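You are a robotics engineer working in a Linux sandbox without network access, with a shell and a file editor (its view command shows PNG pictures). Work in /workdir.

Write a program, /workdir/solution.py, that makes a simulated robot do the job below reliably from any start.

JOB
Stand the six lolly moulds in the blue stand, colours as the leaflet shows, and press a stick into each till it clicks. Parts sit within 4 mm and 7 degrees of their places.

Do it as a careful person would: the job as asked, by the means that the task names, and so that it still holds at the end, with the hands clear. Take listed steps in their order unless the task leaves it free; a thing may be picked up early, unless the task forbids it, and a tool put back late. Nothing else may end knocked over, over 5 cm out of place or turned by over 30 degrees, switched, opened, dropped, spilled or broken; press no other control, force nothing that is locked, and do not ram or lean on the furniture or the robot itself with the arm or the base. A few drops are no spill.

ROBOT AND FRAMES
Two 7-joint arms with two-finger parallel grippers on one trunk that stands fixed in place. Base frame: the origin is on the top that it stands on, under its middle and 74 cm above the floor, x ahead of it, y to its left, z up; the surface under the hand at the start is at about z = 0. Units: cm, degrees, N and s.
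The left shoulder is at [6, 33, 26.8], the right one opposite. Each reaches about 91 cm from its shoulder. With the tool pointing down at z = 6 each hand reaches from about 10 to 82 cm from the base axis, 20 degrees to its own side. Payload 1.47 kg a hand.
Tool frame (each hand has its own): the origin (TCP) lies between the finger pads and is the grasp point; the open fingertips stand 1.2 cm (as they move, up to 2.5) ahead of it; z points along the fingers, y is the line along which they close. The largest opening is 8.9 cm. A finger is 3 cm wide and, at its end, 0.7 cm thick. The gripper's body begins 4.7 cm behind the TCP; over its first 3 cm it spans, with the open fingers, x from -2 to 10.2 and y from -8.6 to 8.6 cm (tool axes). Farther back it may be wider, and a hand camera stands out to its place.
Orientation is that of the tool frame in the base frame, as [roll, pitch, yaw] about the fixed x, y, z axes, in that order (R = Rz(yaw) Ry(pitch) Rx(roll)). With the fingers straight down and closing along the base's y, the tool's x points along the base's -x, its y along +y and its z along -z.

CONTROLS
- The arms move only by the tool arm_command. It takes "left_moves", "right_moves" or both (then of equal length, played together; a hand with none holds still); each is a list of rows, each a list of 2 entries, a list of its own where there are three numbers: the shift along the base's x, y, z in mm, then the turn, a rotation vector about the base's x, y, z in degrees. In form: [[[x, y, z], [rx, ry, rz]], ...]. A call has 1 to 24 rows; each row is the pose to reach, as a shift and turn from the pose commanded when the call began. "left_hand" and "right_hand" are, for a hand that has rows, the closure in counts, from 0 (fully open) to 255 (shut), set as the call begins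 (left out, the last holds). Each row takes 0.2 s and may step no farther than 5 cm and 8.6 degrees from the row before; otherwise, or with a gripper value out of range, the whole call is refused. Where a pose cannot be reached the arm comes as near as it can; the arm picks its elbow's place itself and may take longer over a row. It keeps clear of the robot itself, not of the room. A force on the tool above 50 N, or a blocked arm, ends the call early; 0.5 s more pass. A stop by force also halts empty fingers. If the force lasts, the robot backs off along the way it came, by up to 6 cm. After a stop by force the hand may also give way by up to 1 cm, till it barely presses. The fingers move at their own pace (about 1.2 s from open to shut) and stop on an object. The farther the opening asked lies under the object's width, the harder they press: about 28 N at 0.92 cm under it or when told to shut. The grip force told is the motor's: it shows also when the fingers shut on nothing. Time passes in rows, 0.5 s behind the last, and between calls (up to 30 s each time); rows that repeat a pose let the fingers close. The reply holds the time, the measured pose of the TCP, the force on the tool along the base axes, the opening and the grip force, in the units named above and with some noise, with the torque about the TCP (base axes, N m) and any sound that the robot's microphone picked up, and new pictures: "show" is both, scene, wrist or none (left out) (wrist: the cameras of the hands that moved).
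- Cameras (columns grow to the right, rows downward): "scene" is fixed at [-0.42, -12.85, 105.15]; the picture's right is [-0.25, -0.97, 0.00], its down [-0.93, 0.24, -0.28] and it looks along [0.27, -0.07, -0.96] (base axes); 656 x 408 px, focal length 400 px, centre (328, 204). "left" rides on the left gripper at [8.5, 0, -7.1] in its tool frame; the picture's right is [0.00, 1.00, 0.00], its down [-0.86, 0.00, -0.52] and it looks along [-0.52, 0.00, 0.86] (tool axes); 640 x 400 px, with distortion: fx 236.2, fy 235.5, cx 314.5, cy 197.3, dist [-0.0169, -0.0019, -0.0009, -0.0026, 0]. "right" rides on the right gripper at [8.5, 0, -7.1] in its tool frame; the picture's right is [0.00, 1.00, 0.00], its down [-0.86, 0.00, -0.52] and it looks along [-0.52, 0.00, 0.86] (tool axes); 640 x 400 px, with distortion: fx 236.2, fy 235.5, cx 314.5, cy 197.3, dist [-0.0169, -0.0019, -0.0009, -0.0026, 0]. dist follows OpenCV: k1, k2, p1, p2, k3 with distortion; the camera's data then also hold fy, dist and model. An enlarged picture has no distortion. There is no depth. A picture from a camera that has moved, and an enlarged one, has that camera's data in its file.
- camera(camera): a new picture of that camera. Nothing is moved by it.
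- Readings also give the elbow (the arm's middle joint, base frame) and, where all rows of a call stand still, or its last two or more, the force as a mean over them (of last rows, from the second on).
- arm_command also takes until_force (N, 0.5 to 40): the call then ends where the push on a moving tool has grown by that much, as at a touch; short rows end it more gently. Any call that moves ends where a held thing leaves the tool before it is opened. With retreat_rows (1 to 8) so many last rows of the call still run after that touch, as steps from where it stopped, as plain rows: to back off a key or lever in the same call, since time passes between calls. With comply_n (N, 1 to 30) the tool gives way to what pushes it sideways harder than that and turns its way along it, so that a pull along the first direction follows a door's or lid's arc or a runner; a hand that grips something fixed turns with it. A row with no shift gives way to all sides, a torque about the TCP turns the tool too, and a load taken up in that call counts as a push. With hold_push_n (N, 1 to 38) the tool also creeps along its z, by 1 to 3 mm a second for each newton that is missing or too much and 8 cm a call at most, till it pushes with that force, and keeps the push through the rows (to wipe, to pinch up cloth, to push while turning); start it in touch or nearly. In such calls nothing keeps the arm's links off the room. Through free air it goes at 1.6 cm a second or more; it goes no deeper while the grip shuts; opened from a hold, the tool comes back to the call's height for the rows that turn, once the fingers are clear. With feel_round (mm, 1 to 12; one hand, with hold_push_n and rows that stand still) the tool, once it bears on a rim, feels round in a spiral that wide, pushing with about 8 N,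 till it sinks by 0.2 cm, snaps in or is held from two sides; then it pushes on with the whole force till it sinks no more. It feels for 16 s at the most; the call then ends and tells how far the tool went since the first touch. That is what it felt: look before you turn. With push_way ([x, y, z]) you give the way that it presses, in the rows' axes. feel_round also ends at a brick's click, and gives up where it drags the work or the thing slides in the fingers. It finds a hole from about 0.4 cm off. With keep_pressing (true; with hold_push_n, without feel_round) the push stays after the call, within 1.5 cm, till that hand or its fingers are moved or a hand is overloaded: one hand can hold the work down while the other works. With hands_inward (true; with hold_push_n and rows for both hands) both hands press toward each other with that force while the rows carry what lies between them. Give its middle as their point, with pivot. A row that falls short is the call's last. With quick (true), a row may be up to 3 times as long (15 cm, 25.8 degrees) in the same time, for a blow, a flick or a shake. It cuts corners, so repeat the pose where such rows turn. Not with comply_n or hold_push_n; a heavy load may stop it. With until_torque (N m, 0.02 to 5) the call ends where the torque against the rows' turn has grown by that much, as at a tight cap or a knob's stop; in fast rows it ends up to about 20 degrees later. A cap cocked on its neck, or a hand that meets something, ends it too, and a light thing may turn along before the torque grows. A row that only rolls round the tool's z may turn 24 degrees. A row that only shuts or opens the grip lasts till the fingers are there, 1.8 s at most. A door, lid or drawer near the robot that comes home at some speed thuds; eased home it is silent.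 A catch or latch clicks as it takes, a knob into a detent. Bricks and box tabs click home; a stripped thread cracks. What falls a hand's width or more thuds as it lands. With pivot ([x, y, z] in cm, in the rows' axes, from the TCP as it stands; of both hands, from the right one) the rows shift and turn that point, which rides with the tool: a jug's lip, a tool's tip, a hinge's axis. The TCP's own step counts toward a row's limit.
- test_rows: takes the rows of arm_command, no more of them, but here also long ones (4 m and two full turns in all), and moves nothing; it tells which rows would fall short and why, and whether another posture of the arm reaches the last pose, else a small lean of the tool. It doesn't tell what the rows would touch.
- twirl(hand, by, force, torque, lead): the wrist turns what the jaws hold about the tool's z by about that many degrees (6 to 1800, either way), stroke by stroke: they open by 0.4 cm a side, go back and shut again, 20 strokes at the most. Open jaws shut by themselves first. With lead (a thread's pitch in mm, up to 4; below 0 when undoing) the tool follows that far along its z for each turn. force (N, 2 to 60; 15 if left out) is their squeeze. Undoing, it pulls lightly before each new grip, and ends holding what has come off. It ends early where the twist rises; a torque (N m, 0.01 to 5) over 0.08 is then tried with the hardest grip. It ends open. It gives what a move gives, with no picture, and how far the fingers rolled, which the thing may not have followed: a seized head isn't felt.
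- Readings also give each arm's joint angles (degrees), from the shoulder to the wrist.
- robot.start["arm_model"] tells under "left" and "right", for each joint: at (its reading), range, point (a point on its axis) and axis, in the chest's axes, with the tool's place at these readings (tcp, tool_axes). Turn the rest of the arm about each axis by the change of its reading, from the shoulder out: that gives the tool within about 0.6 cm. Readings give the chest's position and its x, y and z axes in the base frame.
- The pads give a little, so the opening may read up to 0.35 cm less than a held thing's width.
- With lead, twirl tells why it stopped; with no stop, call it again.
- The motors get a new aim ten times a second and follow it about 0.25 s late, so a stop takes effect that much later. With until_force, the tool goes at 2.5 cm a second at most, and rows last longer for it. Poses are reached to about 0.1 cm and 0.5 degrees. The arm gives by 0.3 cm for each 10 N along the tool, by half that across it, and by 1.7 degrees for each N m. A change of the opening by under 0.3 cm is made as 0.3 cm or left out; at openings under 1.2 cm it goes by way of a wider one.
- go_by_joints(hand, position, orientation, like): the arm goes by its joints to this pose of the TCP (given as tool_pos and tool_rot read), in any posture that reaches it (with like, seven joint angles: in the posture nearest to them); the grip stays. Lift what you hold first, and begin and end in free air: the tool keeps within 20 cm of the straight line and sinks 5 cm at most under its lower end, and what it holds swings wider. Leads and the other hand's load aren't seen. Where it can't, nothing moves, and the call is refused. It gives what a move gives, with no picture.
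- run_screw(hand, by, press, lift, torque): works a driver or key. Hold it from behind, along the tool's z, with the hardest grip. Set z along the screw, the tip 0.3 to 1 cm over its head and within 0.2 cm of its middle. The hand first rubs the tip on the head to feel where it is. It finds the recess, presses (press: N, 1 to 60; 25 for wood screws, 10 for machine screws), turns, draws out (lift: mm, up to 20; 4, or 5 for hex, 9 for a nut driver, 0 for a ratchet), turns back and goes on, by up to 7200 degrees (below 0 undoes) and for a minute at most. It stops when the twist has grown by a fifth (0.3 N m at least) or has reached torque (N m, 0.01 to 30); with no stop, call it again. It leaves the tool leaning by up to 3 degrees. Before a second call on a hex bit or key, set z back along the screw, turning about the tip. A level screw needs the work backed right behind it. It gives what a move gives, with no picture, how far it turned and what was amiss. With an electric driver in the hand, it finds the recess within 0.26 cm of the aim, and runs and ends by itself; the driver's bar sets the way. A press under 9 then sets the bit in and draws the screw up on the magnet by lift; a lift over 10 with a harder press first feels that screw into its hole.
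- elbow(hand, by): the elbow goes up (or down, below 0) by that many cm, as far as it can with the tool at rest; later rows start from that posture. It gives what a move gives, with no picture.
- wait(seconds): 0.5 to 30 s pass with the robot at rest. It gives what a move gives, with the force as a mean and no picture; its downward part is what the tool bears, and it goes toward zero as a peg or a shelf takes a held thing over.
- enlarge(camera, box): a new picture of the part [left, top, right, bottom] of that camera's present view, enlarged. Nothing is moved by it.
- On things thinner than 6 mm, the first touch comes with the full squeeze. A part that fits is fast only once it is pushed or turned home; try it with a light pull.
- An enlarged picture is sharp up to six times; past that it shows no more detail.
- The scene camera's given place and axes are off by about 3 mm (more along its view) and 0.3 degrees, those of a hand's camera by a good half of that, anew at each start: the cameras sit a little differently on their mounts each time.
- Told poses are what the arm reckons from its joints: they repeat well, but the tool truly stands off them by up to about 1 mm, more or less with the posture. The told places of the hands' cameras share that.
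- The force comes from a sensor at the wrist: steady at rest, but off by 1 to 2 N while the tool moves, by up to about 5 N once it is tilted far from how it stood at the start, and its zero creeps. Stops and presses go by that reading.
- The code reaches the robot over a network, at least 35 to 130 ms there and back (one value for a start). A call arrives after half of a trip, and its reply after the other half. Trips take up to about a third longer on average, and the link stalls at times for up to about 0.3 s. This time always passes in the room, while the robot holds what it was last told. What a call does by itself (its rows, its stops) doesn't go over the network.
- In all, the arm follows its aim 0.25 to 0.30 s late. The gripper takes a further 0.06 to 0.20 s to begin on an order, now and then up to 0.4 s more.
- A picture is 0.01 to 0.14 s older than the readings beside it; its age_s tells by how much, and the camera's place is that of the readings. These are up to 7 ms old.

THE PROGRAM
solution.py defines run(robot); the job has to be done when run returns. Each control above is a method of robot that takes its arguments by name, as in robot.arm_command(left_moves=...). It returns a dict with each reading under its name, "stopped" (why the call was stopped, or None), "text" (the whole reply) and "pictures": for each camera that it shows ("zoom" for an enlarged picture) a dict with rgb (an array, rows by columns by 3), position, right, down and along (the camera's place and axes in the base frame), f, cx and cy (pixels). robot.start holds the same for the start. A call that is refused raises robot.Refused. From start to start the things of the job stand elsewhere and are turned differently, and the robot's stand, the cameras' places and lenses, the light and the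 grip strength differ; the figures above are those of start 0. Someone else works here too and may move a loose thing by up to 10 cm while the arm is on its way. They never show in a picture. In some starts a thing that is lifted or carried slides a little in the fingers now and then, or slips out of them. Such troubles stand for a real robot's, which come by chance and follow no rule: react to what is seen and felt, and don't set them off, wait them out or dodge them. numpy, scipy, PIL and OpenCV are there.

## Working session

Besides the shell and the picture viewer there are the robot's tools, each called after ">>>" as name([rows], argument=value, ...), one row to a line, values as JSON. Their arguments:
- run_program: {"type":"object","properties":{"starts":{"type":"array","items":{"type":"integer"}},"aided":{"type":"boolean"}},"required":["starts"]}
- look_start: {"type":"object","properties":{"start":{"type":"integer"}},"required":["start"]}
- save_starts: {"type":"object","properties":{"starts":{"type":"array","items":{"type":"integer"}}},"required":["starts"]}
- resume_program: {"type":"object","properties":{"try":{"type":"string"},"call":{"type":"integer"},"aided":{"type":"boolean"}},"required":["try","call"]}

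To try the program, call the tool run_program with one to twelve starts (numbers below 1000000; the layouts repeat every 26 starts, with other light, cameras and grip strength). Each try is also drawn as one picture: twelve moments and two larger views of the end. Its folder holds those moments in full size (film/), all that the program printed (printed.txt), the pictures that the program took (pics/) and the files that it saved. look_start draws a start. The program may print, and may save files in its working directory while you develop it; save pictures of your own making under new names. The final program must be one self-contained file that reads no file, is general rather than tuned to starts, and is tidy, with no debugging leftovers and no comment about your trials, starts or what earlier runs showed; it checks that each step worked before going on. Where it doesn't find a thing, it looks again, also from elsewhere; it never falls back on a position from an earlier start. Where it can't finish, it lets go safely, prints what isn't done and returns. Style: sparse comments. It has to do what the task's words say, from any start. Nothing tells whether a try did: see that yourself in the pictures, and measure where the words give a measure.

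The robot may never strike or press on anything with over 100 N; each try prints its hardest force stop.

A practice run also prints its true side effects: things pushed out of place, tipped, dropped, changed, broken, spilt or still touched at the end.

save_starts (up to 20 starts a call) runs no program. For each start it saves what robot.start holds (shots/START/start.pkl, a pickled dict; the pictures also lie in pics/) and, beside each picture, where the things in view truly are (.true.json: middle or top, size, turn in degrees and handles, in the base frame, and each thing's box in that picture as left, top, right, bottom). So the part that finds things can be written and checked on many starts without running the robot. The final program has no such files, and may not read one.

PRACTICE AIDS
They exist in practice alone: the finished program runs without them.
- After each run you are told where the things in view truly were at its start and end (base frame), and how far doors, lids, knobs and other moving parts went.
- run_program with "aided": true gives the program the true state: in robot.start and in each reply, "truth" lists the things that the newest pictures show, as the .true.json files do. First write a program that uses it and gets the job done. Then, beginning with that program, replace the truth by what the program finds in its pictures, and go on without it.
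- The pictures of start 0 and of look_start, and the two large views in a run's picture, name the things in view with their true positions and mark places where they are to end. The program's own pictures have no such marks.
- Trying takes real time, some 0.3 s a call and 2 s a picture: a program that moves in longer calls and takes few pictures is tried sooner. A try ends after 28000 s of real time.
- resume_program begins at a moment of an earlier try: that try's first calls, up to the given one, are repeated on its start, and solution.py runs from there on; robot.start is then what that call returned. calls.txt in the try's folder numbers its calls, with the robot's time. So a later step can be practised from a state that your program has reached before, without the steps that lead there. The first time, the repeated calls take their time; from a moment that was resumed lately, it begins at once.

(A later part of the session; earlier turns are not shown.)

View /workdir/runs/002_start1/pics/000_scene.png

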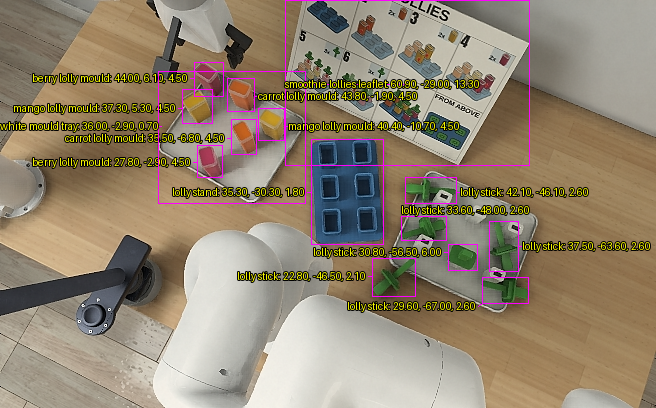

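```bash
cd /workdir; mkdir -p viz; cat > summ.py <<'E'
import json,pickle,numpy as np
for s in range(26):
    d=pickle.load(open(f'shots/{s}/start.pkl','rb'))
    T={}
    for c in ['scene','left','right']:
        for t in json.load(open(f'shots/{s}/pics/000_{c}.true.json'))['things']:
            T[(t['name'],tuple(t['centre']))]=t
    print('=====',s,'L',d['left_tool_pos'],d['left_tool_rot'],'R',d['right_tool_pos'],d['right_tool_rot'],'cam',d['pictures']['scene']['position'],d['pictures']['scene']['f'],d['pictures']['scene']['rgb'].shape)
    for k in sorted(T):
        t=T[k]
        if 'mould' in t['name'] and 'tray' not in t['name'] or 'lolly stick'==t['name']: continue
        print('  ',t['name'],t['centre'],t['size'],t['yaw'],t['tilt'])
    print('   M',[(t['name'][:3],*t['centre'],t['yaw'],t['tilt']) for k,t in sorted(T.items()) if 'lolly mould' in t['name']], set(tuple(t['size']) for k,t in T.items() if 'lolly mould' in t['name']))
    print('   S',[(*t['centre'],t['yaw'],t['tilt']) for k,t in sorted(T.items()) if 'lolly stick'==t['name']], set(tuple(t['size']) for k,t in T.items() if 'lolly stick' in t['name']))
E
python3 summ.py | sed 's/\.0,/,/g'
python3 -c "
from PIL import Image
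for k in range(0,26,6):
    im=Image.new('RGB',(656*2,408*3))
    for i in range(6):
        if k+i<26: im.paste(Image.open(f'shots/{k+i}/pics/000_scene.png'),((i%2)*656,(i//2)*408))
    im.save(f'viz/m{k}.png')
"
```

```text
===== 0 L [39.05, -2.95, 31.22] [180, 0, 180.0] R [6.84, -73.04, 27.94] [180, 0, -180.0] cam [ -0.42 -12.85 105.15] 400.3 (408, 656, 3)
   lolly stand [27.8, -29, 1.8] [22.4, 14, 3.6] -90.0 0
   smoothie lollies leaflet [50.3, -26.3, 13.3] [42, 19.3, 26.5] -90.0 0
   white mould tray [27.2, -3.2, 0.7] [25, 22, 1.3] -91.0 0
   white stick tray [24.6, -56.6, 3.1] [25, 22, 6.2] -102.0 0
   M [('ber', 21, 6.2, 4.5, -42, 0), ('ber', 32.3, 4.2, 4.5, -91, 0), ('car', 11.7, 3.8, 4, 87, 0), ('car', 32.2, -3.3, 4.5, -91, 0), ('man', 10.2, -5.4, 4, -54, 0), ('man', 32, -10.8, 4.5, -91, 0)] {(4.4, 3.1, 8.0)}
   S [(11.1, -51.1, 2.1, -93, 109), (18.2, -62.9, 6, -102, 0), (19.7, -55.6, 6, -102, 0), (25.9, -54.6, 2.6, 168, 109), (28, -64.9, 6, -102, 0), (29.5, -47.9, 2.6, -100, 109)] {(5, 3.7, 10.2)}
===== 1 L [39.02, -3.23, 32.26] [-180, 0, -179.9] R [6.9, -73.06, 33.26] [-179.9, 0, -180.0] cam [  5.64 -40.12 108.9 ] 535.7 (408, 656, 3)
   lolly stand [35.3, -30.3, 1.8] [22.4, 14, 3.6] 28.0 0
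   smoothie lollies leaflet [60.9, -29, 13.3] [42, 19.3, 26.5] -92.0 0
   white mould tray [36, -2.9, 0.7] [25, 22, 1.3] -95.0 0
   M [('ber', 27.8, -2.9, 4.5, 42, 0), ('ber', 44, 6.1, 4.5, -100, 0), ('car', 35.5, -6.8, 4.5, -125, 0), ('car', 43.8, -1.9, 4.5, 92, 0), ('man', 37.3, 5.3, 4.5, -31, 0), ('man', 40.4, -10.7, 4.5, -95, 0)] {(4.4, 3.1, 8.0)}
   S [(22.8, -46.5, 2.1, -116, 109), (29.6, -67, 2.6, 14, 108), (30.8, -56.5, 6, -90, 0), (33.6, -48, 2.6, 45, 109), (37.5, -63.6, 2.6, -49, 109), (42.1, -46.1, 2.6, -164, 105)] {(5, 3.7, 10.2)}
===== 2 L [46.09, 4.02, 22.5] [180, 0.1, 179.9] R [42.9, -40.56, 29.51] [-180, 0, 180.0] cam [ 67.06 -97.72  35.92] 560.5 (408, 656, 3)
   lolly stand [40.6, -20.5, 1.8] [22.4, 14, 3.6] -144.0 0
   smoothie lollies leaflet [60.2, -0.9, 13.3] [42, 19.3, 26.5] -42.0 0
   white mould tray [19.5, 4.5, 0.7] [25, 22, 1.3] -45.0 0
   white stick tray [58.2, -35.9, 3.1] [25, 22, 6.2] -45.0 0
   M [('ber', 19.8, 14.7, 4.5, -65, 0), ('ber', 21.3, 0.7, 4.5, 77, 0), ('car', 15.6, 8.6, 4.5, -49, 0), ('car', 27.7, 2.8, 4.5, 139, 0), ('man', 9.8, 2.5, 4.5, 66, 0), ('man', 22.1, -16.2, 4, 130, 0)] {(4.4, 3.1, 8.0)}
   S [(41.6, -38.3, 2.1, -85, 109), (52.8, -41.3, 2.5, -106, 98), (56.4, -27, 6, -45, 0), (57.7, -35.5, 2.6, -164, 109), (60, -44.7, 6, -45, 0), (67, -37.6, 6, -45, 0)] {(5, 3.7, 10.2)}
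===== 3 L [46.2, -2.08, 26.3] [-180, 0, -179.9] R [6.85, -73.03, 35.33] [-180, 0, -180.0] cam [  0.73 -10.3  106.95] 560.5 (408, 656, 3)
   lolly stand [37.4, -27.5, 1.8] [22.4, 14, 3.6] -7.0 0
   smoothie lollies leaflet [61.6, -31.7, 13.3] [42, 19.3, 26.5] -92.0 0
   white mould tray [37.6, 0.3, 0.7] [25, 22, 1.3] -94.0 0
   M [('ber', 36.8, -0.6, 4.5, -76, 0), ('ber', 43.1, 7.4, 4.5, -94, 0), ('car', 20.8, -8.1, 4, -83, 0), ('car', 42.5, -0.1, 4.5, -94, 0), ('man', 29.3, -6.1, 4.5, -126, 0), ('man', 41.9, -7.6, 4.5, -94, 0)] {(4.4, 3.1, 8.0)}
   S [(19.6, -53.4, 2.1, -41, 109), (28.4, -49.9, 6, -86, 0), (29, -57.4, 6, -86, 0), (34.6, -64, 3.8, 96, 51), (34.9, -58.8, 2.6, 9, 109), (34.9, -47.4, 2.6, -83, 109)] {(5, 3.7, 10.2)}
===== 4 L [49.57, -0.3, 28.44] [180, 0, -180.0] R [6.82, -73.05, 27.14] [-180, 0, -180.0] cam [  0.74 -23.6  107.95] 560.5 (408, 656, 3)
   lolly stand [32.1, -22.5, 1.8] [22.4, 14, 3.6] -85.0 0
   smoothie lollies leaflet [56.6, -24.9, 13.3] [42, 19.3, 26.5] -92.0 0
   white mould tray [30.8, 3.5, 0.7] [25, 22, 1.3] -90.0 0
   white stick tray [31.2, -51.6, 3.1] [25, 22, 6.2] -92.0 0
   M [('ber', 27.1, -0.1, 4.5, 48, 0), ('ber', 39, 10.4, 4.5, 156, 0), ('car', 16.6, 6.8, 4, 47, 0), ('car', 36.7, 4.1, 4.5, 164, 0), ('man', 18.1, -0.7, 4, -99, 0), ('man', 39, -4.4, 4.5, -92, 0)] {(4.4, 3.1, 8.0)}
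   S [(18.7, -46.7, 1.8, 85, 86), (26.3, -51.4, 6, -92, 0), (28.7, -56.3, 2.6, 168, 109), (33.8, -48.8, 2.6, 179, 109), (36, -59.2, 6, -92, 0), (38.5, -40.6, 2.6, 7, 109)] {(5, 3.7, 10.2)}
===== 5 L [38.56, -6.79, 31.4] [180, 0, 180.0] R [6.87, -73.03, 29.7] [180, 0, 180.0] cam [  8.16 -24.8  107.57] 560.5 (408, 656, 3)
   lolly stand [36.8, -28.7, 1.8] [22.4, 14, 3.6] -90.0 0
   smoothie lollies leaflet [60.2, -29.1, 13.3] [42, 19.3, 26.5] -93.0 0
   white mould tray [35.8, -1.5, 0.7] [25, 22, 1.3] -90.0 0
   white stick tray [34.6, -56.6, 3.1] [25, 22, 6.2] -93.0 0
   M [('ber', 20.4, -0.4, 4, 103, 0), ('ber', 40.8, 6, 4.5, -90, 0), ('car', 35.5, -2.3, 4.5, 90, 0), ('car', 40.8, -1.5, 4.5, -90, 0), ('man', 28.7, 2.1, 4.5, -178, 0), ('man', 43.6, -10.5, 4.5, 128, 0)] {(4.4, 3.1, 8.0)}
   S [(27.3, -49.5, 2.5, -141, 98), (28.3, -59.5, 2.6, -2, 71), (29.2, -63.9, 6, -93, 0), (32.5, -46.2, 2.6, 177, 107), (36.5, -66.2, 2.6, -98, 109), (37, -54.2, 2.6, -180, 109)] {(5, 3.7, 10.2)}
===== 6 L [38.99, -3.28, 30.23] [-180, 0, 180.0] R [6.84, -73.05, 28.42] [-180, 0, -180.0] cam [  7.11  -7.46 105.39] 378.2 (408, 656, 3)
   lolly stand [36.9, -30.1, 1.8] [22.4, 14, 3.6] -91.0 0
   smoothie lollies leaflet [61.1, -25.7, 13.3] [42, 19.3, 26.5] -89.0 0
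   white mould tray [35.8, -1.5, 0.7] [25, 22, 1.3] -90.0 0
   white stick tray [36, -56.5, 3.1] [25, 22, 6.2] -93.0 0
   M [('ber', 27.9, -7.2, 4.5, 178, 0), ('ber', 40, 6.8, 4.5, -67, 0), ('car', 22.5, 3.3, 4, -122, 0), ('car', 26.5, -18, 4, 90, 0), ('man', 32.7, -1, 4.5, 42, 0), ('man', 40.3, -1, 4.5, -175, 0)] {(4.4, 3.1, 8.0)}
   S [(23.8, -47.8, 1.8, 85, 86), (26.3, -62.2, 2.8, -83, 115), (34, -51.1, 2.6, -11, 109), (35.6, -57.6, 2.6, -32, 109), (40.6, -64.3, 6, -93, 0), (41.4, -49.3, 6, -93, 0)] {(5, 3.7, 10.2)}
===== 7 L [39, -3.43, 27.87] [179.9, 0, -180.0] R [36.67, -52.58, 34.04] [180, 0.1, -180.0] cam [ 0.92 19.15 84.86] 481.1 (408, 656, 3)
   lolly stand [35.1, -27.5, 1.8] [22.4, 14, 3.6] -85.0 0
   smoothie lollies leaflet [61.3, -23.5, 13.3] [42, 19.3, 26.5] -88.0 0
   white mould tray [35.8, -1.5, 0.7] [25, 22, 1.3] -90.0 0
   white stick tray [35.8, -56.5, 3.1] [25, 22, 6.2] -90.0 0
   M [('ber', 34.2, -2.4, 4.5, 37, 0), ('ber', 40.8, 6, 4.5, -90, 0), ('car', 20.2, -9.6, 4, -70, 0), ('car', 40.8, -1.5, 4.5, -90, 0), ('man', 26.9, -4.4, 4.5, 102, 0), ('man', 43.4, -11.6, 4.5, -19, 0)] {(4.4, 3.1, 8.0)}
   S [(29.2, -45.4, 2.7, 179, 116), (33.6, -65.5, 2.6, 116, 109), (36.1, -48.4, 2.6, -24, 109), (42.5, -63.3, 6, -119, 3), (42.5, -45.4, 2.7, -176, 116)] {(5, 3.7, 10.2)}
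===== 8 L [46.27, -1.43, 24.67] [-180, 0, -179.9] R [6.85, -73.06, 35.03] [-180, 0, -180.0] cam [ 4.54 27.95 86.74] 375.2 (408, 656, 3)
   lolly stand [29.9, -29.1, 1.8] [22.4, 14, 3.6] -94.0 0
   smoothie lollies leaflet [50.3, -17.9, 13.3] [42, 19.3, 26.5] -93.0 0
   white mould tray [25.8, -1.5, 0.7] [25, 22, 1.3] -90.0 0
   white stick tray [26.4, -57.8, 3.1] [25, 22, 6.2] -87.0 0
   M [('ber', 19.5, -7.2, 4.5, 175, 0), ('ber', 33.6, 5.1, 4.5, -146, 0), ('car', 21.9, 7.3, 4.5, 135, 0), ('car', 33.3, -1.9, 4.5, -75, 0), ('man', 10.9, 3.9, 4, 129, 0), ('man', 30.8, -9, 4.5, -90, 0)] {(4.4, 3.1, 8.0)}
   S [(11.9, -50.5, 2.1, 24, 109), (19.4, -61.5, 2.6, 108, 104), (23.1, -48.5, 2.6, 88, 109), (30.2, -65.7, 6, 118, 3), (31.4, -57.5, 6, -87, 0), (33.3, -46.1, 2.7, -177, 116)] {(5, 3.7, 10.2)}
===== 9 L [46.26, -0.98, 35.03] [-180, 0, -180.0] R [6.82, -73.05, 28.65] [180, 0, 180.0] cam [  2.48 -23.94 105.86] 476.8 (408, 656, 3)
   lolly stand [40.4, -29.5, 1.8] [22.4, 14, 3.6] -94.0 0
   smoothie lollies leaflet [61.3, -28.9, 13.3] [42, 19.3, 26.5] -91.0 0
   white mould tray [37.3, -2.8, 0.7] [25, 22, 1.3] -93.0 0
   white stick tray [34.6, -56.6, 3.1] [25, 22, 6.2] -91.0 0
   M [('ber', 20.5, -10.1, 4, 0, 0), ('ber', 42.7, 4.4, 4.5, -93, 0), ('car', 36, -10, 4.5, -87, 0), ('car', 42.3, -3.1, 4.5, -93, 0), ('man', 34.8, -2.8, 4.5, -46, 0), ('man', 43.9, -12.7, 4.5, -53, 0)] {(4.4, 3.1, 8.0)}
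   S [(25.8, -57.9, 2.6, 64, 109), (27.7, -45, 2.6, -6, 109), (32, -65.8, 2.6, 109, 109), (37, -61.6, 2.6, 179, 109), (39.7, -49.1, 6, -91, 0), (41.5, -56, 5.9, -93, 9)] {(5, 3.7, 10.2)}
===== 10 L [45.78, -6.73, 22.45] [180, 0, -180.0] R [18.62, -70.99, 28.9] [-180, 0, -179.8] cam [  4.68 -18.57 105.64] 398.2 (408, 656, 3)
   lolly stand [38.4, -28.2, 1.8] [22.4, 14, 3.6] 92.0 0
   smoothie lollies leaflet [61.1, -32.7, 13.3] [42, 19.3, 26.5] -89.0 0
   white mould tray [35.8, -1.5, 0.7] [25, 22, 1.3] -90.0 0
   white stick tray [34.8, -55.5, 3.1] [25, 22, 6.2] -91.0 0
   M [('ber', 22.9, -9.1, 4, -97, 0), ('ber', 42.5, 7.2, 4.5, 116, 0), ('car', 23, 2.8, 4, -85, 0), ('car', 26, -17.9, 4, -24, 0), ('man', 33.8, -8.9, 4.5, -46, 0), ('man', 43, -2.4, 4.5, 110, 0)] {(4.4, 3.1, 8.0)}
   S [(21.6, -44.5, 1.8, 61, 88), (29.6, -62.9, 6, -91, 0), (29.8, -55.4, 6, -91, 0), (36.1, -46.9, 2.6, -65, 109), (39.6, -63.1, 6, -91, 0), (39.8, -55.6, 6, -91, 0)] {(5, 3.7, 10.2)}
===== 11 L [46.06, -4.5, 22.45] [180, 0, -179.9] R [18.68, -71, 30.69] [180, 0, -180.0] cam [ 10.02 -34.09 107.23] 551.8 (408, 656, 3)
   lolly stand [35.3, -30.6, 1.8] [22.4, 14, 3.6] 6.0 0
   smoothie lollies leaflet [61.2, -25.9, 13.3] [42, 19.3, 26.5] -87.0 0
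   white mould tray [36.2, -1.2, 0.7] [25, 22, 1.3] -92.0 0
   white stick tray [36.8, -57.9, 3.1] [25, 22, 6.2] -84.0 0
   M [('ber', 31.2, -1, 4.5, -92, 0), ('ber', 40.6, 7.1, 4.5, -67, 0), ('car', 22.9, -7.9, 4, -100, 0), ('car', 43.8, -1.9, 4.5, -84, 0), ('man', 20, 7, 4, 85, 0), ('man', 42, -8.3, 4.5, -140, 0)] {(4.4, 3.1, 8.0)}
   S [(22.9, -50.1, 1.8, 84, 87), (35.5, -60.7, 2.6, -11, 109), (36.3, -67.3, 2.5, -59, 99), (38, -50.9, 2.6, -128, 109), (41.8, -57.4, 6, -84, 0), (42.5, -64.9, 6, -84, 0)] {(5, 3.7, 10.2)}
===== 12 L [46.24, -2.28, 30.93] [-179.7, -0.1, -179.9] R [18.63, -70.99, 35.41] [180, 0, 180.0] cam [ 11.15 -16.36 106.43] 456.2 (408, 656, 3)
   lolly stand [35.9, -28.3, 1.8] [22.4, 14, 3.6] -13.0 0
   smoothie lollies leaflet [61.6, -26.9, 13.3] [42, 19.3, 26.5] -93.0 0
   white mould tray [37, -0.9, 0.7] [25, 22, 1.3] -92.0 0
   white stick tray [35.6, -55.4, 3.1] [25, 22, 6.2] -91.0 0
   M [('ber', 31.5, -9, 4.5, 114, 0), ('ber', 43.6, 8.8, 4.5, 171, 0), ('car', 19.5, -4.2, 4, 18, 0), ('car', 42.4, 0.1, 4.5, 20, 0), ('man', 28.1, 3.9, 4.5, 82, 0), ('man', 43.7, -10.5, 4.5, 134, 0)] {(4.4, 3.1, 8.0)}
   S [(22, -48.6, 2.1, -64, 109), (26.6, -62.2, 2.9, 148, 97), (34.7, -62.6, 2.6, -31, 109), (36.9, -53.7, 2.6, 106, 109), (40.5, -63, 6, -91, 0), (40.6, -48, 6, -91, 0)] {(5, 3.7, 10.2)}
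===== 13 L [35.74, 16.09, 33.97] [-180, 0, -179.9] R [43.34, -16.02, 29.56] [-179.9, 0.1, -179.5] cam [-22.99   0.77 133.52] 560.5 (408, 656, 3)
   lolly stand [30.9, -1.5, 1.8] [22.4, 14, 3.6] -9.0 0
   smoothie lollies leaflet [61.8, 6.9, 13.3] [42, 19.3, 26.5] -88.0 0
   white mould tray [35.8, 28.5, 0.7] [25, 22, 1.3] -90.0 0
   white stick tray [34.3, -27.4, 3.1] [25, 22, 6.2] -86.0 0
   M [('ber', 27.7, 35.8, 4.5, 172, 0), ('ber', 42.6, 35.3, 4.5, 110, 0), ('car', 30.2, 29.9, 4.5, 163, 0), ('car', 40.8, 28.5, 4.5, -90, 0), ('man', 20.4, 28.2, 4, -103, 0), ('man', 40.8, 21, 4.5, -90, 0)] {(4.4, 3.1, 8.0)}
   S [(27.5, -27.3, 6, -118, 4), (28.8, -20.2, 6, -86, 0), (29.8, -35.2, 6, -86, 0), (35.7, -35.6, 2.6, 167, 109), (38.7, -19.5, 6, -86, 0), (40.8, -30.9, 2.6, -118, 101)] {(5, 3.7, 10.2)}
===== 14 L [46.24, -1.38, 32.38] [180, 0, -180.0] R [6.8, -73.03, 29.09] [-180, 0, 180.0] cam [ -26.61 -186.41   59.6 ] 560.5 (408, 656, 3)
   lolly stand [25.1, -28.9, 1.8] [22.4, 14, 3.6] -85.0 0
   smoothie lollies leaflet [50.8, -25.2, 13.3] [42, 19.3, 26.5] -87.0 0
   white mould tray [26.2, -1.9, 0.7] [25, 22, 1.3] -93.0 0
   white stick tray [26.3, -56.9, 3.1] [25, 22, 6.2] -87.0 0
   M [('ber', 33.1, 3.1, 4.5, 173, 0), ('car', 20.7, -9.1, 4.5, -93, 0), ('car', 31.2, -2.2, 4.5, -93, 0), ('man', 24.4, 5.1, 4.5, 138, 0), ('man', 31.4, -8.2, 4.5, -20, 0)] {(4.4, 3.1, 8.0)}
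   S [(13, -48.1, 2.1, -105, 109), (21, -49.7, 6, -87, 0), (21.3, -57.2, 6, -87, 0), (21.7, -64.7, 6, -87, 0), (31.1, -49.1, 6, 83, 0), (34.6, -61.9, 2.6, 172, 109)] {(5, 3.7, 10.2)}
===== 15 L [38.66, -6.19, 29.46] [-180, 0, 180.0] R [18.65, -70.99, 27.54] [180, 0, -180.0] cam [  3.06 -22.22 102.54] 499.4 (408, 656, 3)
   lolly stand [38.7, -29, 1.8] [22.4, 14, 3.6] 84.0 0
   smoothie lollies leaflet [61.2, -23.2, 13.3] [42, 19.3, 26.5] -91.0 0
   white mould tray [35.2, -0.9, 0.7] [25, 22, 1.3] -87.0 0
   white stick tray [35.8, -56.5, 3.1] [25, 22, 6.2] -90.0 0
   M [('ber', 30.2, -1.2, 4.5, -87, 0), ('ber', 39.8, 6.8, 4.5, -87, 0), ('car', 34.8, -8.5, 4.5, 114, 0), ('car', 40.2, -0.7, 4.5, -87, 0), ('man', 28.4, -9.6, 4.5, 93, 0), ('man', 40.5, -8.2, 4.5, -87, 0)] {(4.4, 3.1, 8.0)}
   S [(23, -47.2, 2.1, -87, 109), (26.8, -56, 2.6, 129, 109), (34.1, -60.8, 2.6, -91, 109), (37.6, -48.3, 2.5, -160, 98), (40.8, -64, 6, -90, 0), (40.8, -56.5, 6, -90, 0)] {(5, 3.7, 10.2)}
===== 16 L [38.83, -5.32, 29.49] [-180, -0.1, -179.9] R [18.64, -71.01, 30.28] [-180, 0, -180.0] cam [ 11.26 -24.21 106.29] 494.5 (408, 656, 3)
   lolly stand [33.9, -27.6, 1.8] [22.4, 14, 3.6] 153.0 0
   smoothie lollies leaflet [61.6, -33.2, 13.3] [42, 19.3, 26.5] -95.0 0
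   white mould tray [37.4, -1.4, 0.7] [25, 22, 1.3] -91.0 0
   white stick tray [34.4, -56.6, 3.1] [25, 22, 6.2] -95.0 0
   M [('ber', 30.3, 3.2, 4.5, -132, 0), ('ber', 44, 8, 4.5, 139, 0), ('car', 37.8, -1, 4.5, -83, 0), ('car', 42.4, -1.5, 4.5, -91, 0), ('man', 20.6, 1.5, 4, -42, 0), ('man', 42.3, -9, 4.5, -91, 0)] {(4.4, 3.1, 8.0)}
   S [(26, -50, 2.6, 63, 109), (28.8, -63.6, 6, -95, 0), (32.1, -45.9, 3.1, 83, 113), (34.8, -66.3, 2.6, 1, 102), (39.4, -57, 6, -95, 0), (40, -49.5, 6, -95, 0)] {(5, 3.7, 10.2)}
===== 17 L [46.19, -2.19, 31.11] [-180, 0, 180.0] R [6.83, -73.04, 34.9] [180, 0, 180.0] cam [  8.18 -33.85 111.31] 560.5 (408, 656, 3)
   lolly stand [34, -32, 1.8] [22.4, 14, 3.6] -20.0 0
   smoothie lollies leaflet [61.7, -31.6, 13.3] [42, 19.3, 26.5] -87.0 0
   white mould tray [37, -0.7, 0.7] [25, 22, 1.3] -86.0 0
   M [('ber', 38, -10.6, 4.5, 98, 0), ('ber', 40.4, 6.7, 4.5, 114, 0), ('car', 21.1, -5.1, 4, 83, 0), ('car', 41.9, -0.4, 4.5, -86, 0), ('man', 30.1, -2.8, 4.5, 110, 0), ('man', 44.3, -9, 4.5, -13, 0)] {(4.4, 3.1, 8.0)}
   S [(21.3, -54.1, 2.1, 16, 109), (27.6, -61.3, 2.6, 15, 109), (30.8, -49, 6, -90, 0), (34, -55.2, 2.6, 160, 109), (40.8, -56.5, 6, -90, 0), (40.8, -48.9, 6, 75, 0)] {(5, 3.7, 10.2)}
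===== 18 L [38.42, -7.43, 34.26] [180, 0, -180.0] R [18.59, -71.06, 34.51] [-179.9, 0, 180.0] cam [  -6.39 -130.62   83.89] 560.5 (408, 656, 3)
   lolly stand [36.4, -28.5, 1.8] [22.4, 14, 3.6] -92.0 0
   smoothie lollies leaflet [62.6, -30.1, 13.3] [42, 19.3, 26.5] -89.0 0
   white mould tray [35.6, -1.4, 0.7] [25, 22, 1.3] -87.0 0
   white stick tray [34.9, -55.5, 3.1] [25, 22, 6.2] -88.0 0
   M [('ber', 33.7, -3.4, 4.5, 5, 0), ('ber', 40.2, 6.4, 4.5, -87, 0), ('car', 33.8, 4.3, 4.5, -55, 0), ('car', 40.6, -1.1, 4.5, -87, 0), ('man', 27.1, 3.5, 4.5, -137, 0), ('man', 45, -8.4, 4.5, -94, 0)] {(4.4, 3.1, 8.0)}
   S [(23, -63.7, 2.8, -51, 115), (25.2, -46.5, 2.6, 107, 109), (27.3, -53.6, 2.6, -169, 109), (39.7, -47.9, 6, -88, 0), (39.9, -55.4, 6, -88, 0), (40.1, -62.9, 6, -88, 0)] {(5, 3.7, 10.2)}
===== 19 L [45.81, -5.99, 26.64] [180, 0, 180.0] R [6.81, -73.02, 30.09] [179.9, 0, 180.0] cam [  2.98 -21.34 108.49] 553.6 (408, 656, 3)
   lolly stand [38.9, -28.6, 1.8] [22.4, 14, 3.6] -78.0 0
   smoothie lollies leaflet [61.1, -26.3, 13.3] [42, 19.3, 26.5] -87.0 0
   white mould tray [36.1, -1.5, 0.7] [25, 22, 1.3] -90.0 0
   white stick tray [35.8, -56.5, 3.1] [25, 22, 6.2] -90.0 0
   M [('ber', 38, 2, 4.5, 61, 0), ('ber', 44, 7.9, 4.5, -131, 0), ('car', 34.1, -8.3, 4.5, 1, 0), ('car', 45.2, -1.3, 4.5, 94, 0), ('man', 20.6, 0.7, 4, -155, 0), ('man', 41.1, -9, 4.5, -90, 0)] {(4.4, 3.1, 8.0)}
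   S [(22.4, -52.4, 2.1, -39, 109), (26.7, -62.6, 2.6, 123, 109), (30.8, -56.5, 6, -90, 0), (35.8, -65.7, 2.5, -41, 98), (37.3, -57, 2.6, -23, 109), (43.5, -48.9, 2.5, 151, 98)] {(5, 3.7, 10.2)}
===== 20 L [38.99, -3.2, 30.16] [179.9, -0.1, -179.9] R [34.14, -50.8, 35.34] [-180, 0, -179.9] cam [-13.94 -27.42 139.22] 560.5 (408, 656, 3)
   lolly stand [39.3, -28.3, 1.8] [22.4, 14, 3.6] -92.0 0
   smoothie lollies leaflet [59.6, -22, 13.3] [42, 19.3, 26.5] -90.0 0
   white mould tray [35.8, -1.5, 0.7] [25, 22, 1.3] -90.0 0
   white stick tray [35.8, -56.5, 3.1] [25, 22, 6.2] -90.0 0
   M [('ber', 19.5, 6.1, 4, 28, 0), ('ber', 41.8, 4.9, 4.5, -47, 0), ('car', 36.9, -3, 4.5, -30, 0), ('car', 43.7, -2.7, 4.5, 44, 0), ('man', 21, -1.5, 4, 33, 0), ('man', 44.1, -11.1, 4.5, -90, 0)] {(4.4, 3.1, 8.0)}
   S [(30.8, -64, 6, -90, 0), (30.8, -56.5, 6, -90, 0), (32.4, -45.4, 2.7, -174, 116), (40.8, -64, 6, -90, 0), (40.8, -56.5, 6, -90, 0), (42, -46.7, 2.5, -145, 99)] {(5, 3.7, 10.2)}
===== 21 L [38.5, -7.19, 33.36] [-180, 0, 180.0] R [33.67, -46.07, 26.83] [-180, 0.1, 180.0] cam [  2.97 -26.79 108.36] 453.7 (408, 656, 3)
   lolly stand [38.4, -19.4, 1.8] [22.4, 14, 3.6] -83.0 0
   smoothie lollies leaflet [60, -17.3, 13.3] [42, 19.3, 26.5] -89.0 0
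   white mould tray [36.5, 10.3, 0.7] [25, 22, 1.3] -88.0 0
   white stick tray [35.8, -46.5, 3.1] [25, 22, 6.2] -90.0 0
   M [('ber', 19.1, 9, 4, -25, 0), ('ber', 43.5, 19.8, 4.5, -37, 0), ('car', 19.4, 0.1, 4, -88, 0), ('car', 42.4, 6.5, 4.5, 77, 0), ('man', 25.7, -6.9, 4, -41, 0), ('man', 37.3, 0.1, 4.5, -7, 0)] {(4.4, 3.1, 8.0)}
   S [(22.1, -39, 2.1, -17, 109), (26.2, -55.6, 2.5, 57, 98), (30.8, -46.5, 6, -90, 0), (37.3, -46.6, 2.6, -45, 109), (37.7, -37, 2.6, 99, 109), (40.8, -54, 6, -90, 0)] {(5, 3.7, 10.2)}
===== 22 L [38.82, -5, 28.86] [-179.9, 0, -179.6] R [35.3, -48.89, 32.64] [179.9, 0, 179.9] cam [-0.81 16.52 86.62] 434.2 (408, 656, 3)
   lolly stand [37.8, -29, 1.8] [22.4, 14, 3.6] -90.0 0
   smoothie lollies leaflet [60.1, -22.2, 13.3] [42, 19.3, 26.5] -90.0 0
   white mould tray [35.8, -1.5, 0.7] [25, 22, 1.3] -90.0 0
   white stick tray [35.8, -56.5, 3.1] [25, 22, 6.2] -90.0 0
   M [('ber', 35.3, -3.7, 4.5, 154, 0), ('ber', 40.8, 6, 4.5, -90, 0), ('car', 27.6, -7, 4.5, -16, 0), ('car', 42.1, -3.6, 4.5, 176, 0), ('man', 19.5, 1.1, 4, 94, 0), ('man', 25.5, -18.4, 4, -140, 0)] {(4.4, 3.1, 8.0)}
   S [(26, -54.1, 2.7, -91, 116), (30.8, -64, 6, -90, 0), (36.6, -47.4, 2.5, 139, 98), (37.2, -65.1, 2.6, -143, 109), (42.5, -54.2, 2.5, 80, 98), (43.8, -45.4, 2.7, -180, 116)] {(5, 3.7, 10.2)}
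===== 23 L [46.24, -2.2, 27.51] [-180, 0, -179.9] R [18.65, -71.04, 27.91] [-180, 0, 180.0] cam [  7.08 -42.01 108.49] 506.7 (408, 656, 3)
   lolly stand [34.5, -27.6, 1.8] [22.4, 14, 3.6] 13.0 0
   smoothie lollies leaflet [59.2, -29.7, 13.3] [42, 19.3, 26.5] -87.0 0
   white mould tray [35.8, -1.5, 0.7] [25, 22, 1.3] -90.0 0
   white stick tray [35.8, -56.5, 3.1] [25, 22, 6.2] -90.0 0
   M [('ber', 19.4, 1.5, 4, -108, 0), ('ber', 44, 5.7, 4.5, -163, 0), ('car', 34.5, -5.4, 4.5, -88, 0), ('car', 40.8, -1.5, 4.5, -90, 0), ('man', 29.1, 2.6, 4.5, 25, 0), ('man', 44, -8.2, 4.5, 65, 0)] {(4.4, 3.1, 8.0)}
   S [(21.9, -52.2, 2.1, -11, 109), (28.5, -60.1, 2.6, -7, 109), (33.1, -67.6, 2.7, 0, 116), (34.1, -47.3, 2.6, 71, 109), (37.8, -55.3, 2.6, -176, 109), (40.8, -64, 6, -90, 0)] {(5, 3.7, 10.2)}
===== 24 L [38.87, -4.64, 31.83] [-180, 0, 180.0] R [18.62, -70.92, 27.18] [179.9, 0, -179.9] cam [  8.94 -39.34 106.8 ] 560.1 (408, 656, 3)
   lolly stand [36.2, -28.8, 1.8] [22.4, 14, 3.6] -126.0 0
   smoothie lollies leaflet [61.1, -26.2, 13.3] [42, 19.3, 26.5] -91.0 0
   white mould tray [35.8, -1.5, 0.7] [25, 22, 1.3] -90.0 0
   white stick tray [35.9, -56.9, 3.1] [25, 22, 6.2] -87.0 0
   M [('ber', 20, -8.6, 4, -22, 0), ('ber', 44.3, 3.8, 4.5, -119, 0), ('car', 33.5, -9.7, 4.5, 101, 0), ('car', 39.7, -4.7, 4.5, 109, 0), ('man', 34.7, 4.6, 4.5, -156, 0), ('man', 40.2, -11.5, 4.5, 8, 0)] {(4.4, 3.1, 8.0)}
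   S [(22.9, -53.9, 2.1, -105, 109), (29.9, -61.8, 2.5, -105, 98), (34.2, -52.9, 2.6, 102, 109), (40.6, -49.2, 6, -87, 0), (40.9, -56.7, 6, -87, 0), (41.3, -64.2, 6, -87, 0)] {(5, 3.7, 10.2)}
===== 25 L [45.9, -5.77, 22.35] [180, 0, -179.9] R [6.85, -73.03, 29.22] [180, 0, -180.0] cam [  6.37 -26.76 107.32] 459.2 (408, 656, 3)
   lolly stand [37.7, -28.6, 1.8] [22.4, 14, 3.6] -87.0 0
   smoothie lollies leaflet [61.9, -25.9, 13.3] [42, 19.3, 26.5] -90.0 0
   white mould tray [35.8, -1.5, 0.7] [25, 22, 1.3] -90.0 0
   white stick tray [35.8, -56.5, 3.1] [25, 22, 6.2] -90.0 0
   M [('ber', 20.1, -9.6, 4, 47, 0), ('ber', 40.8, 6, 4.5, -90, 0), ('car', 30.1, -2.8, 4.5, -46, 0), ('car', 40, -2.2, 4.5, 177, 0), ('man', 20.5, 5.8, 4, 17, 0), ('man', 40.8, -9, 4.5, -90, 0)] {(4.4, 3.1, 8.0)}
   S [(21.9, -49.8, 1.8, 62, 89), (26.9, -64.6, 2.6, 52, 109), (33.4, -46.5, 2.6, 47, 109), (34.4, -57.2, 2.6, 10, 109), (36.5, -63.9, 2.6, -50, 109), (40.7, -53.5, 2.6, -126, 109)] {(5, 3.7, 10.2)}
```

View /workdir/viz/m0.png

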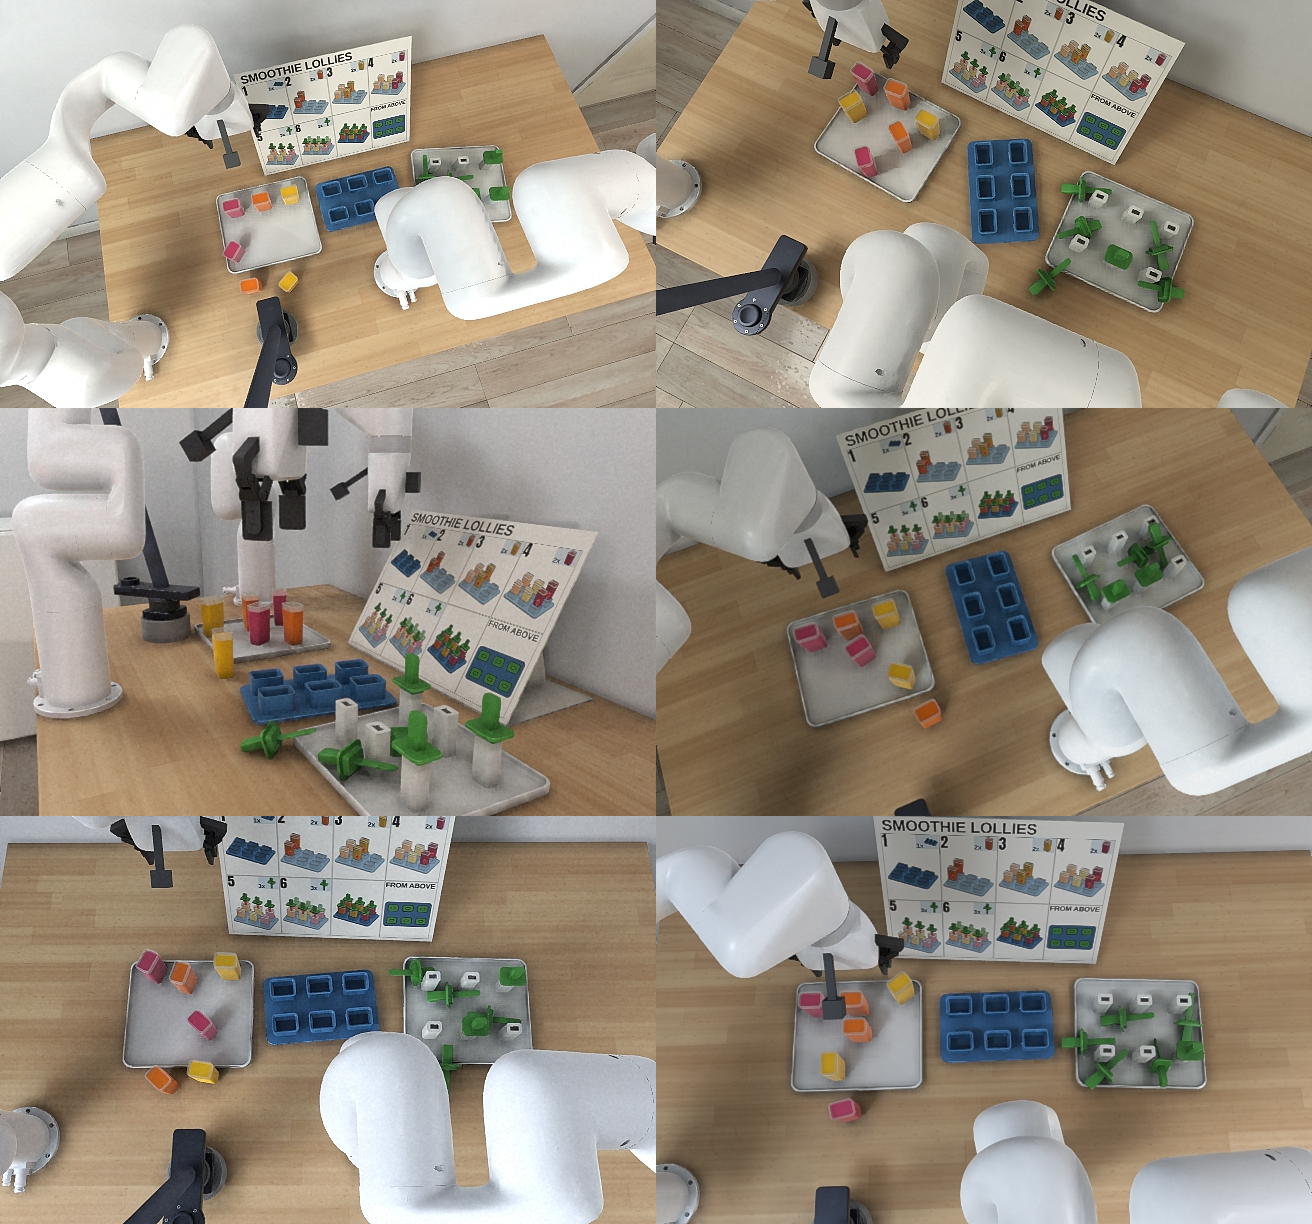

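View /workdir/viz/m6.png

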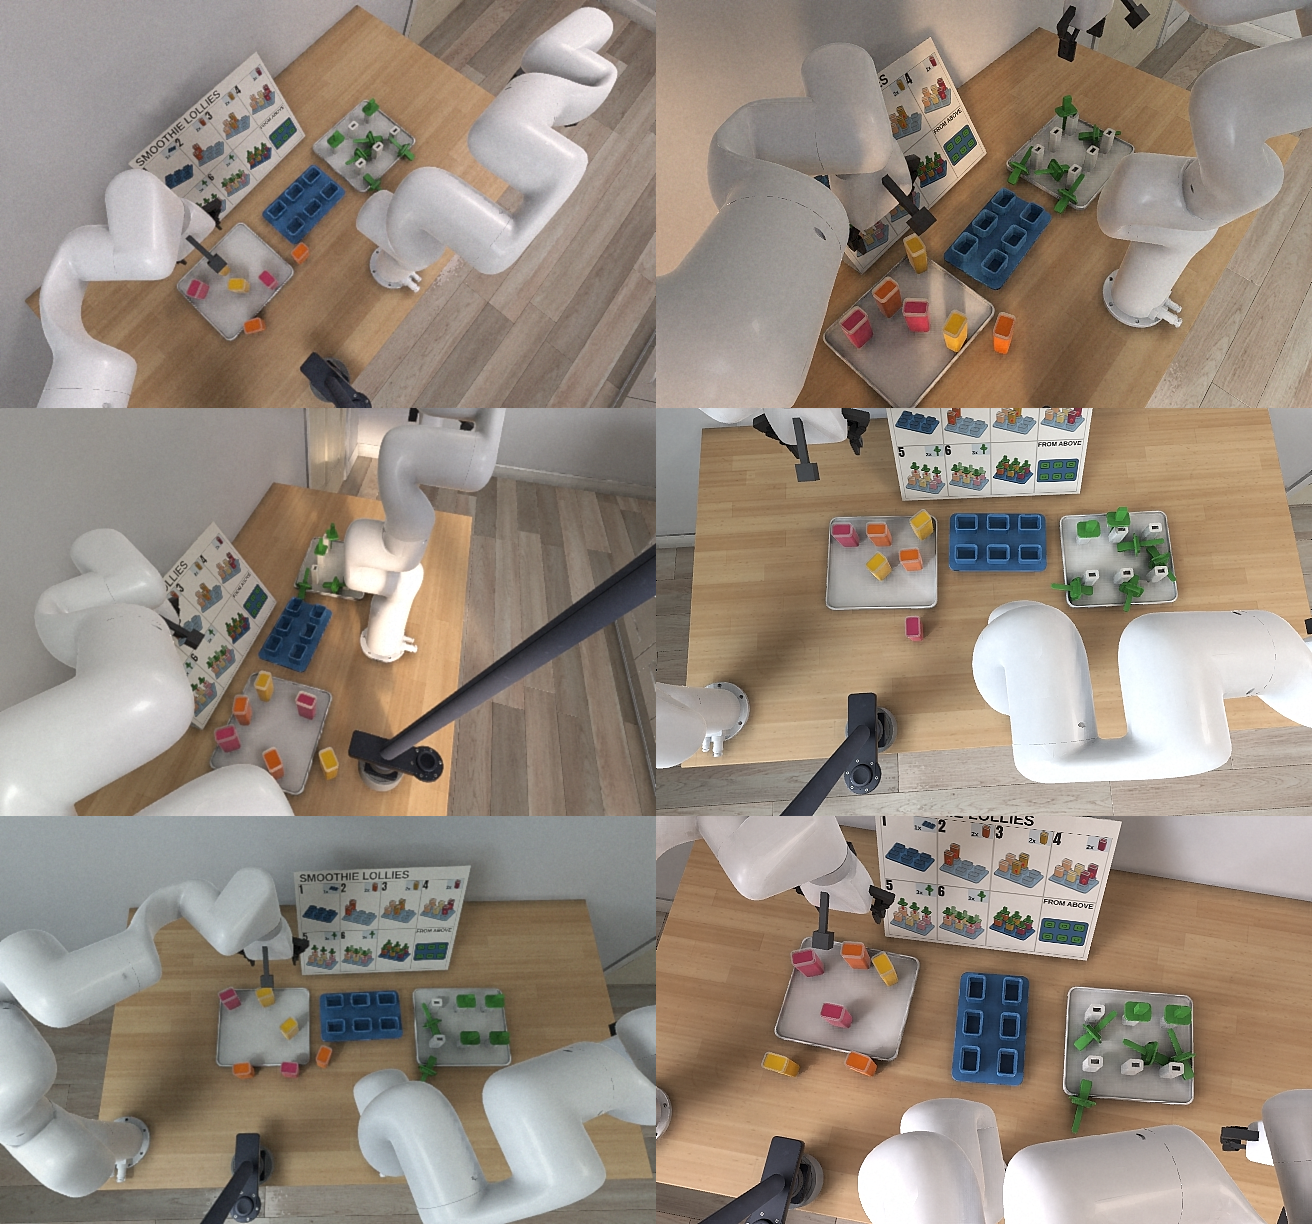

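View /workdir/viz/m12.png

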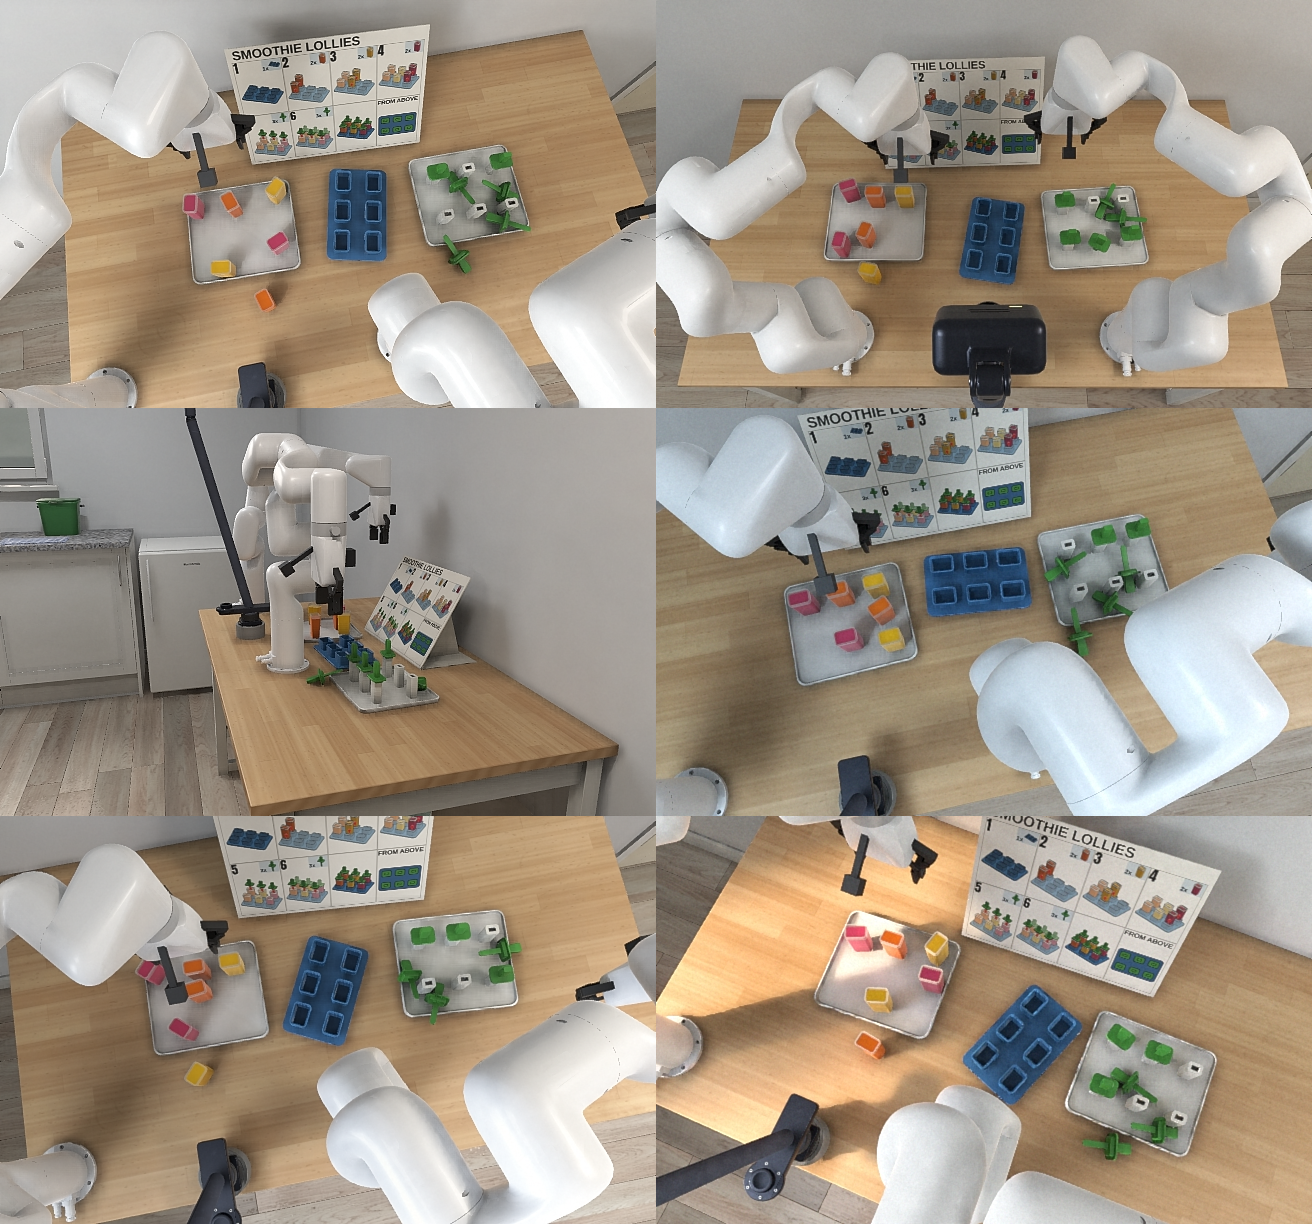

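View /workdir/viz/m18.png

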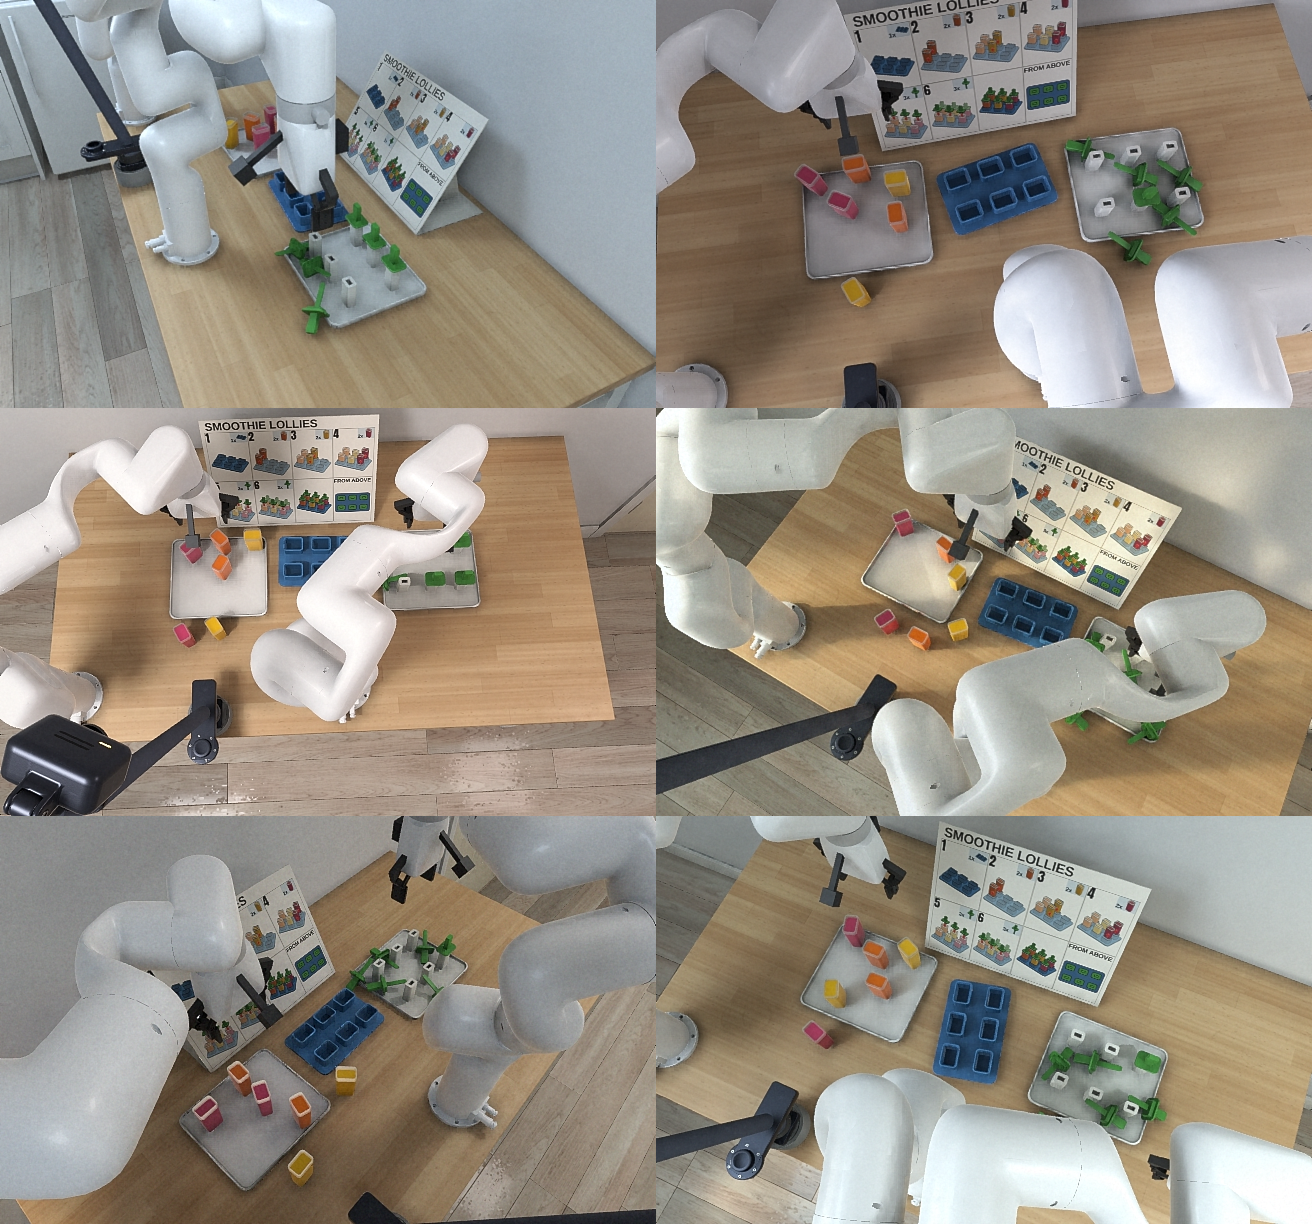

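```bash
cd /workdir; cat > solution.py <<'E'
import numpy as np
def run(robot):
    T=robot.start['truth']
    if robot.start['pictures']['scene']['position'][0]>50:
        for b in ([230,250,420,368],[370,230,550,345],[180,170,340,270]):
            r=robot.enlarge(camera='scene',box=b)
    else:
        for b in ([220,0,350,65],[340,0,470,70],[220,70,345,148],[335,70,465,150]):
            r=robot.enlarge(camera='scene',box=b)
    print({k:(v if k!='pictures' else {c:{a:(b if a!='rgb' else b.shape) for a,b in p.items()} for c,p in v.items()}) for k,v in r.items() if k!='truth'})
E
```

```text
(no output)
```

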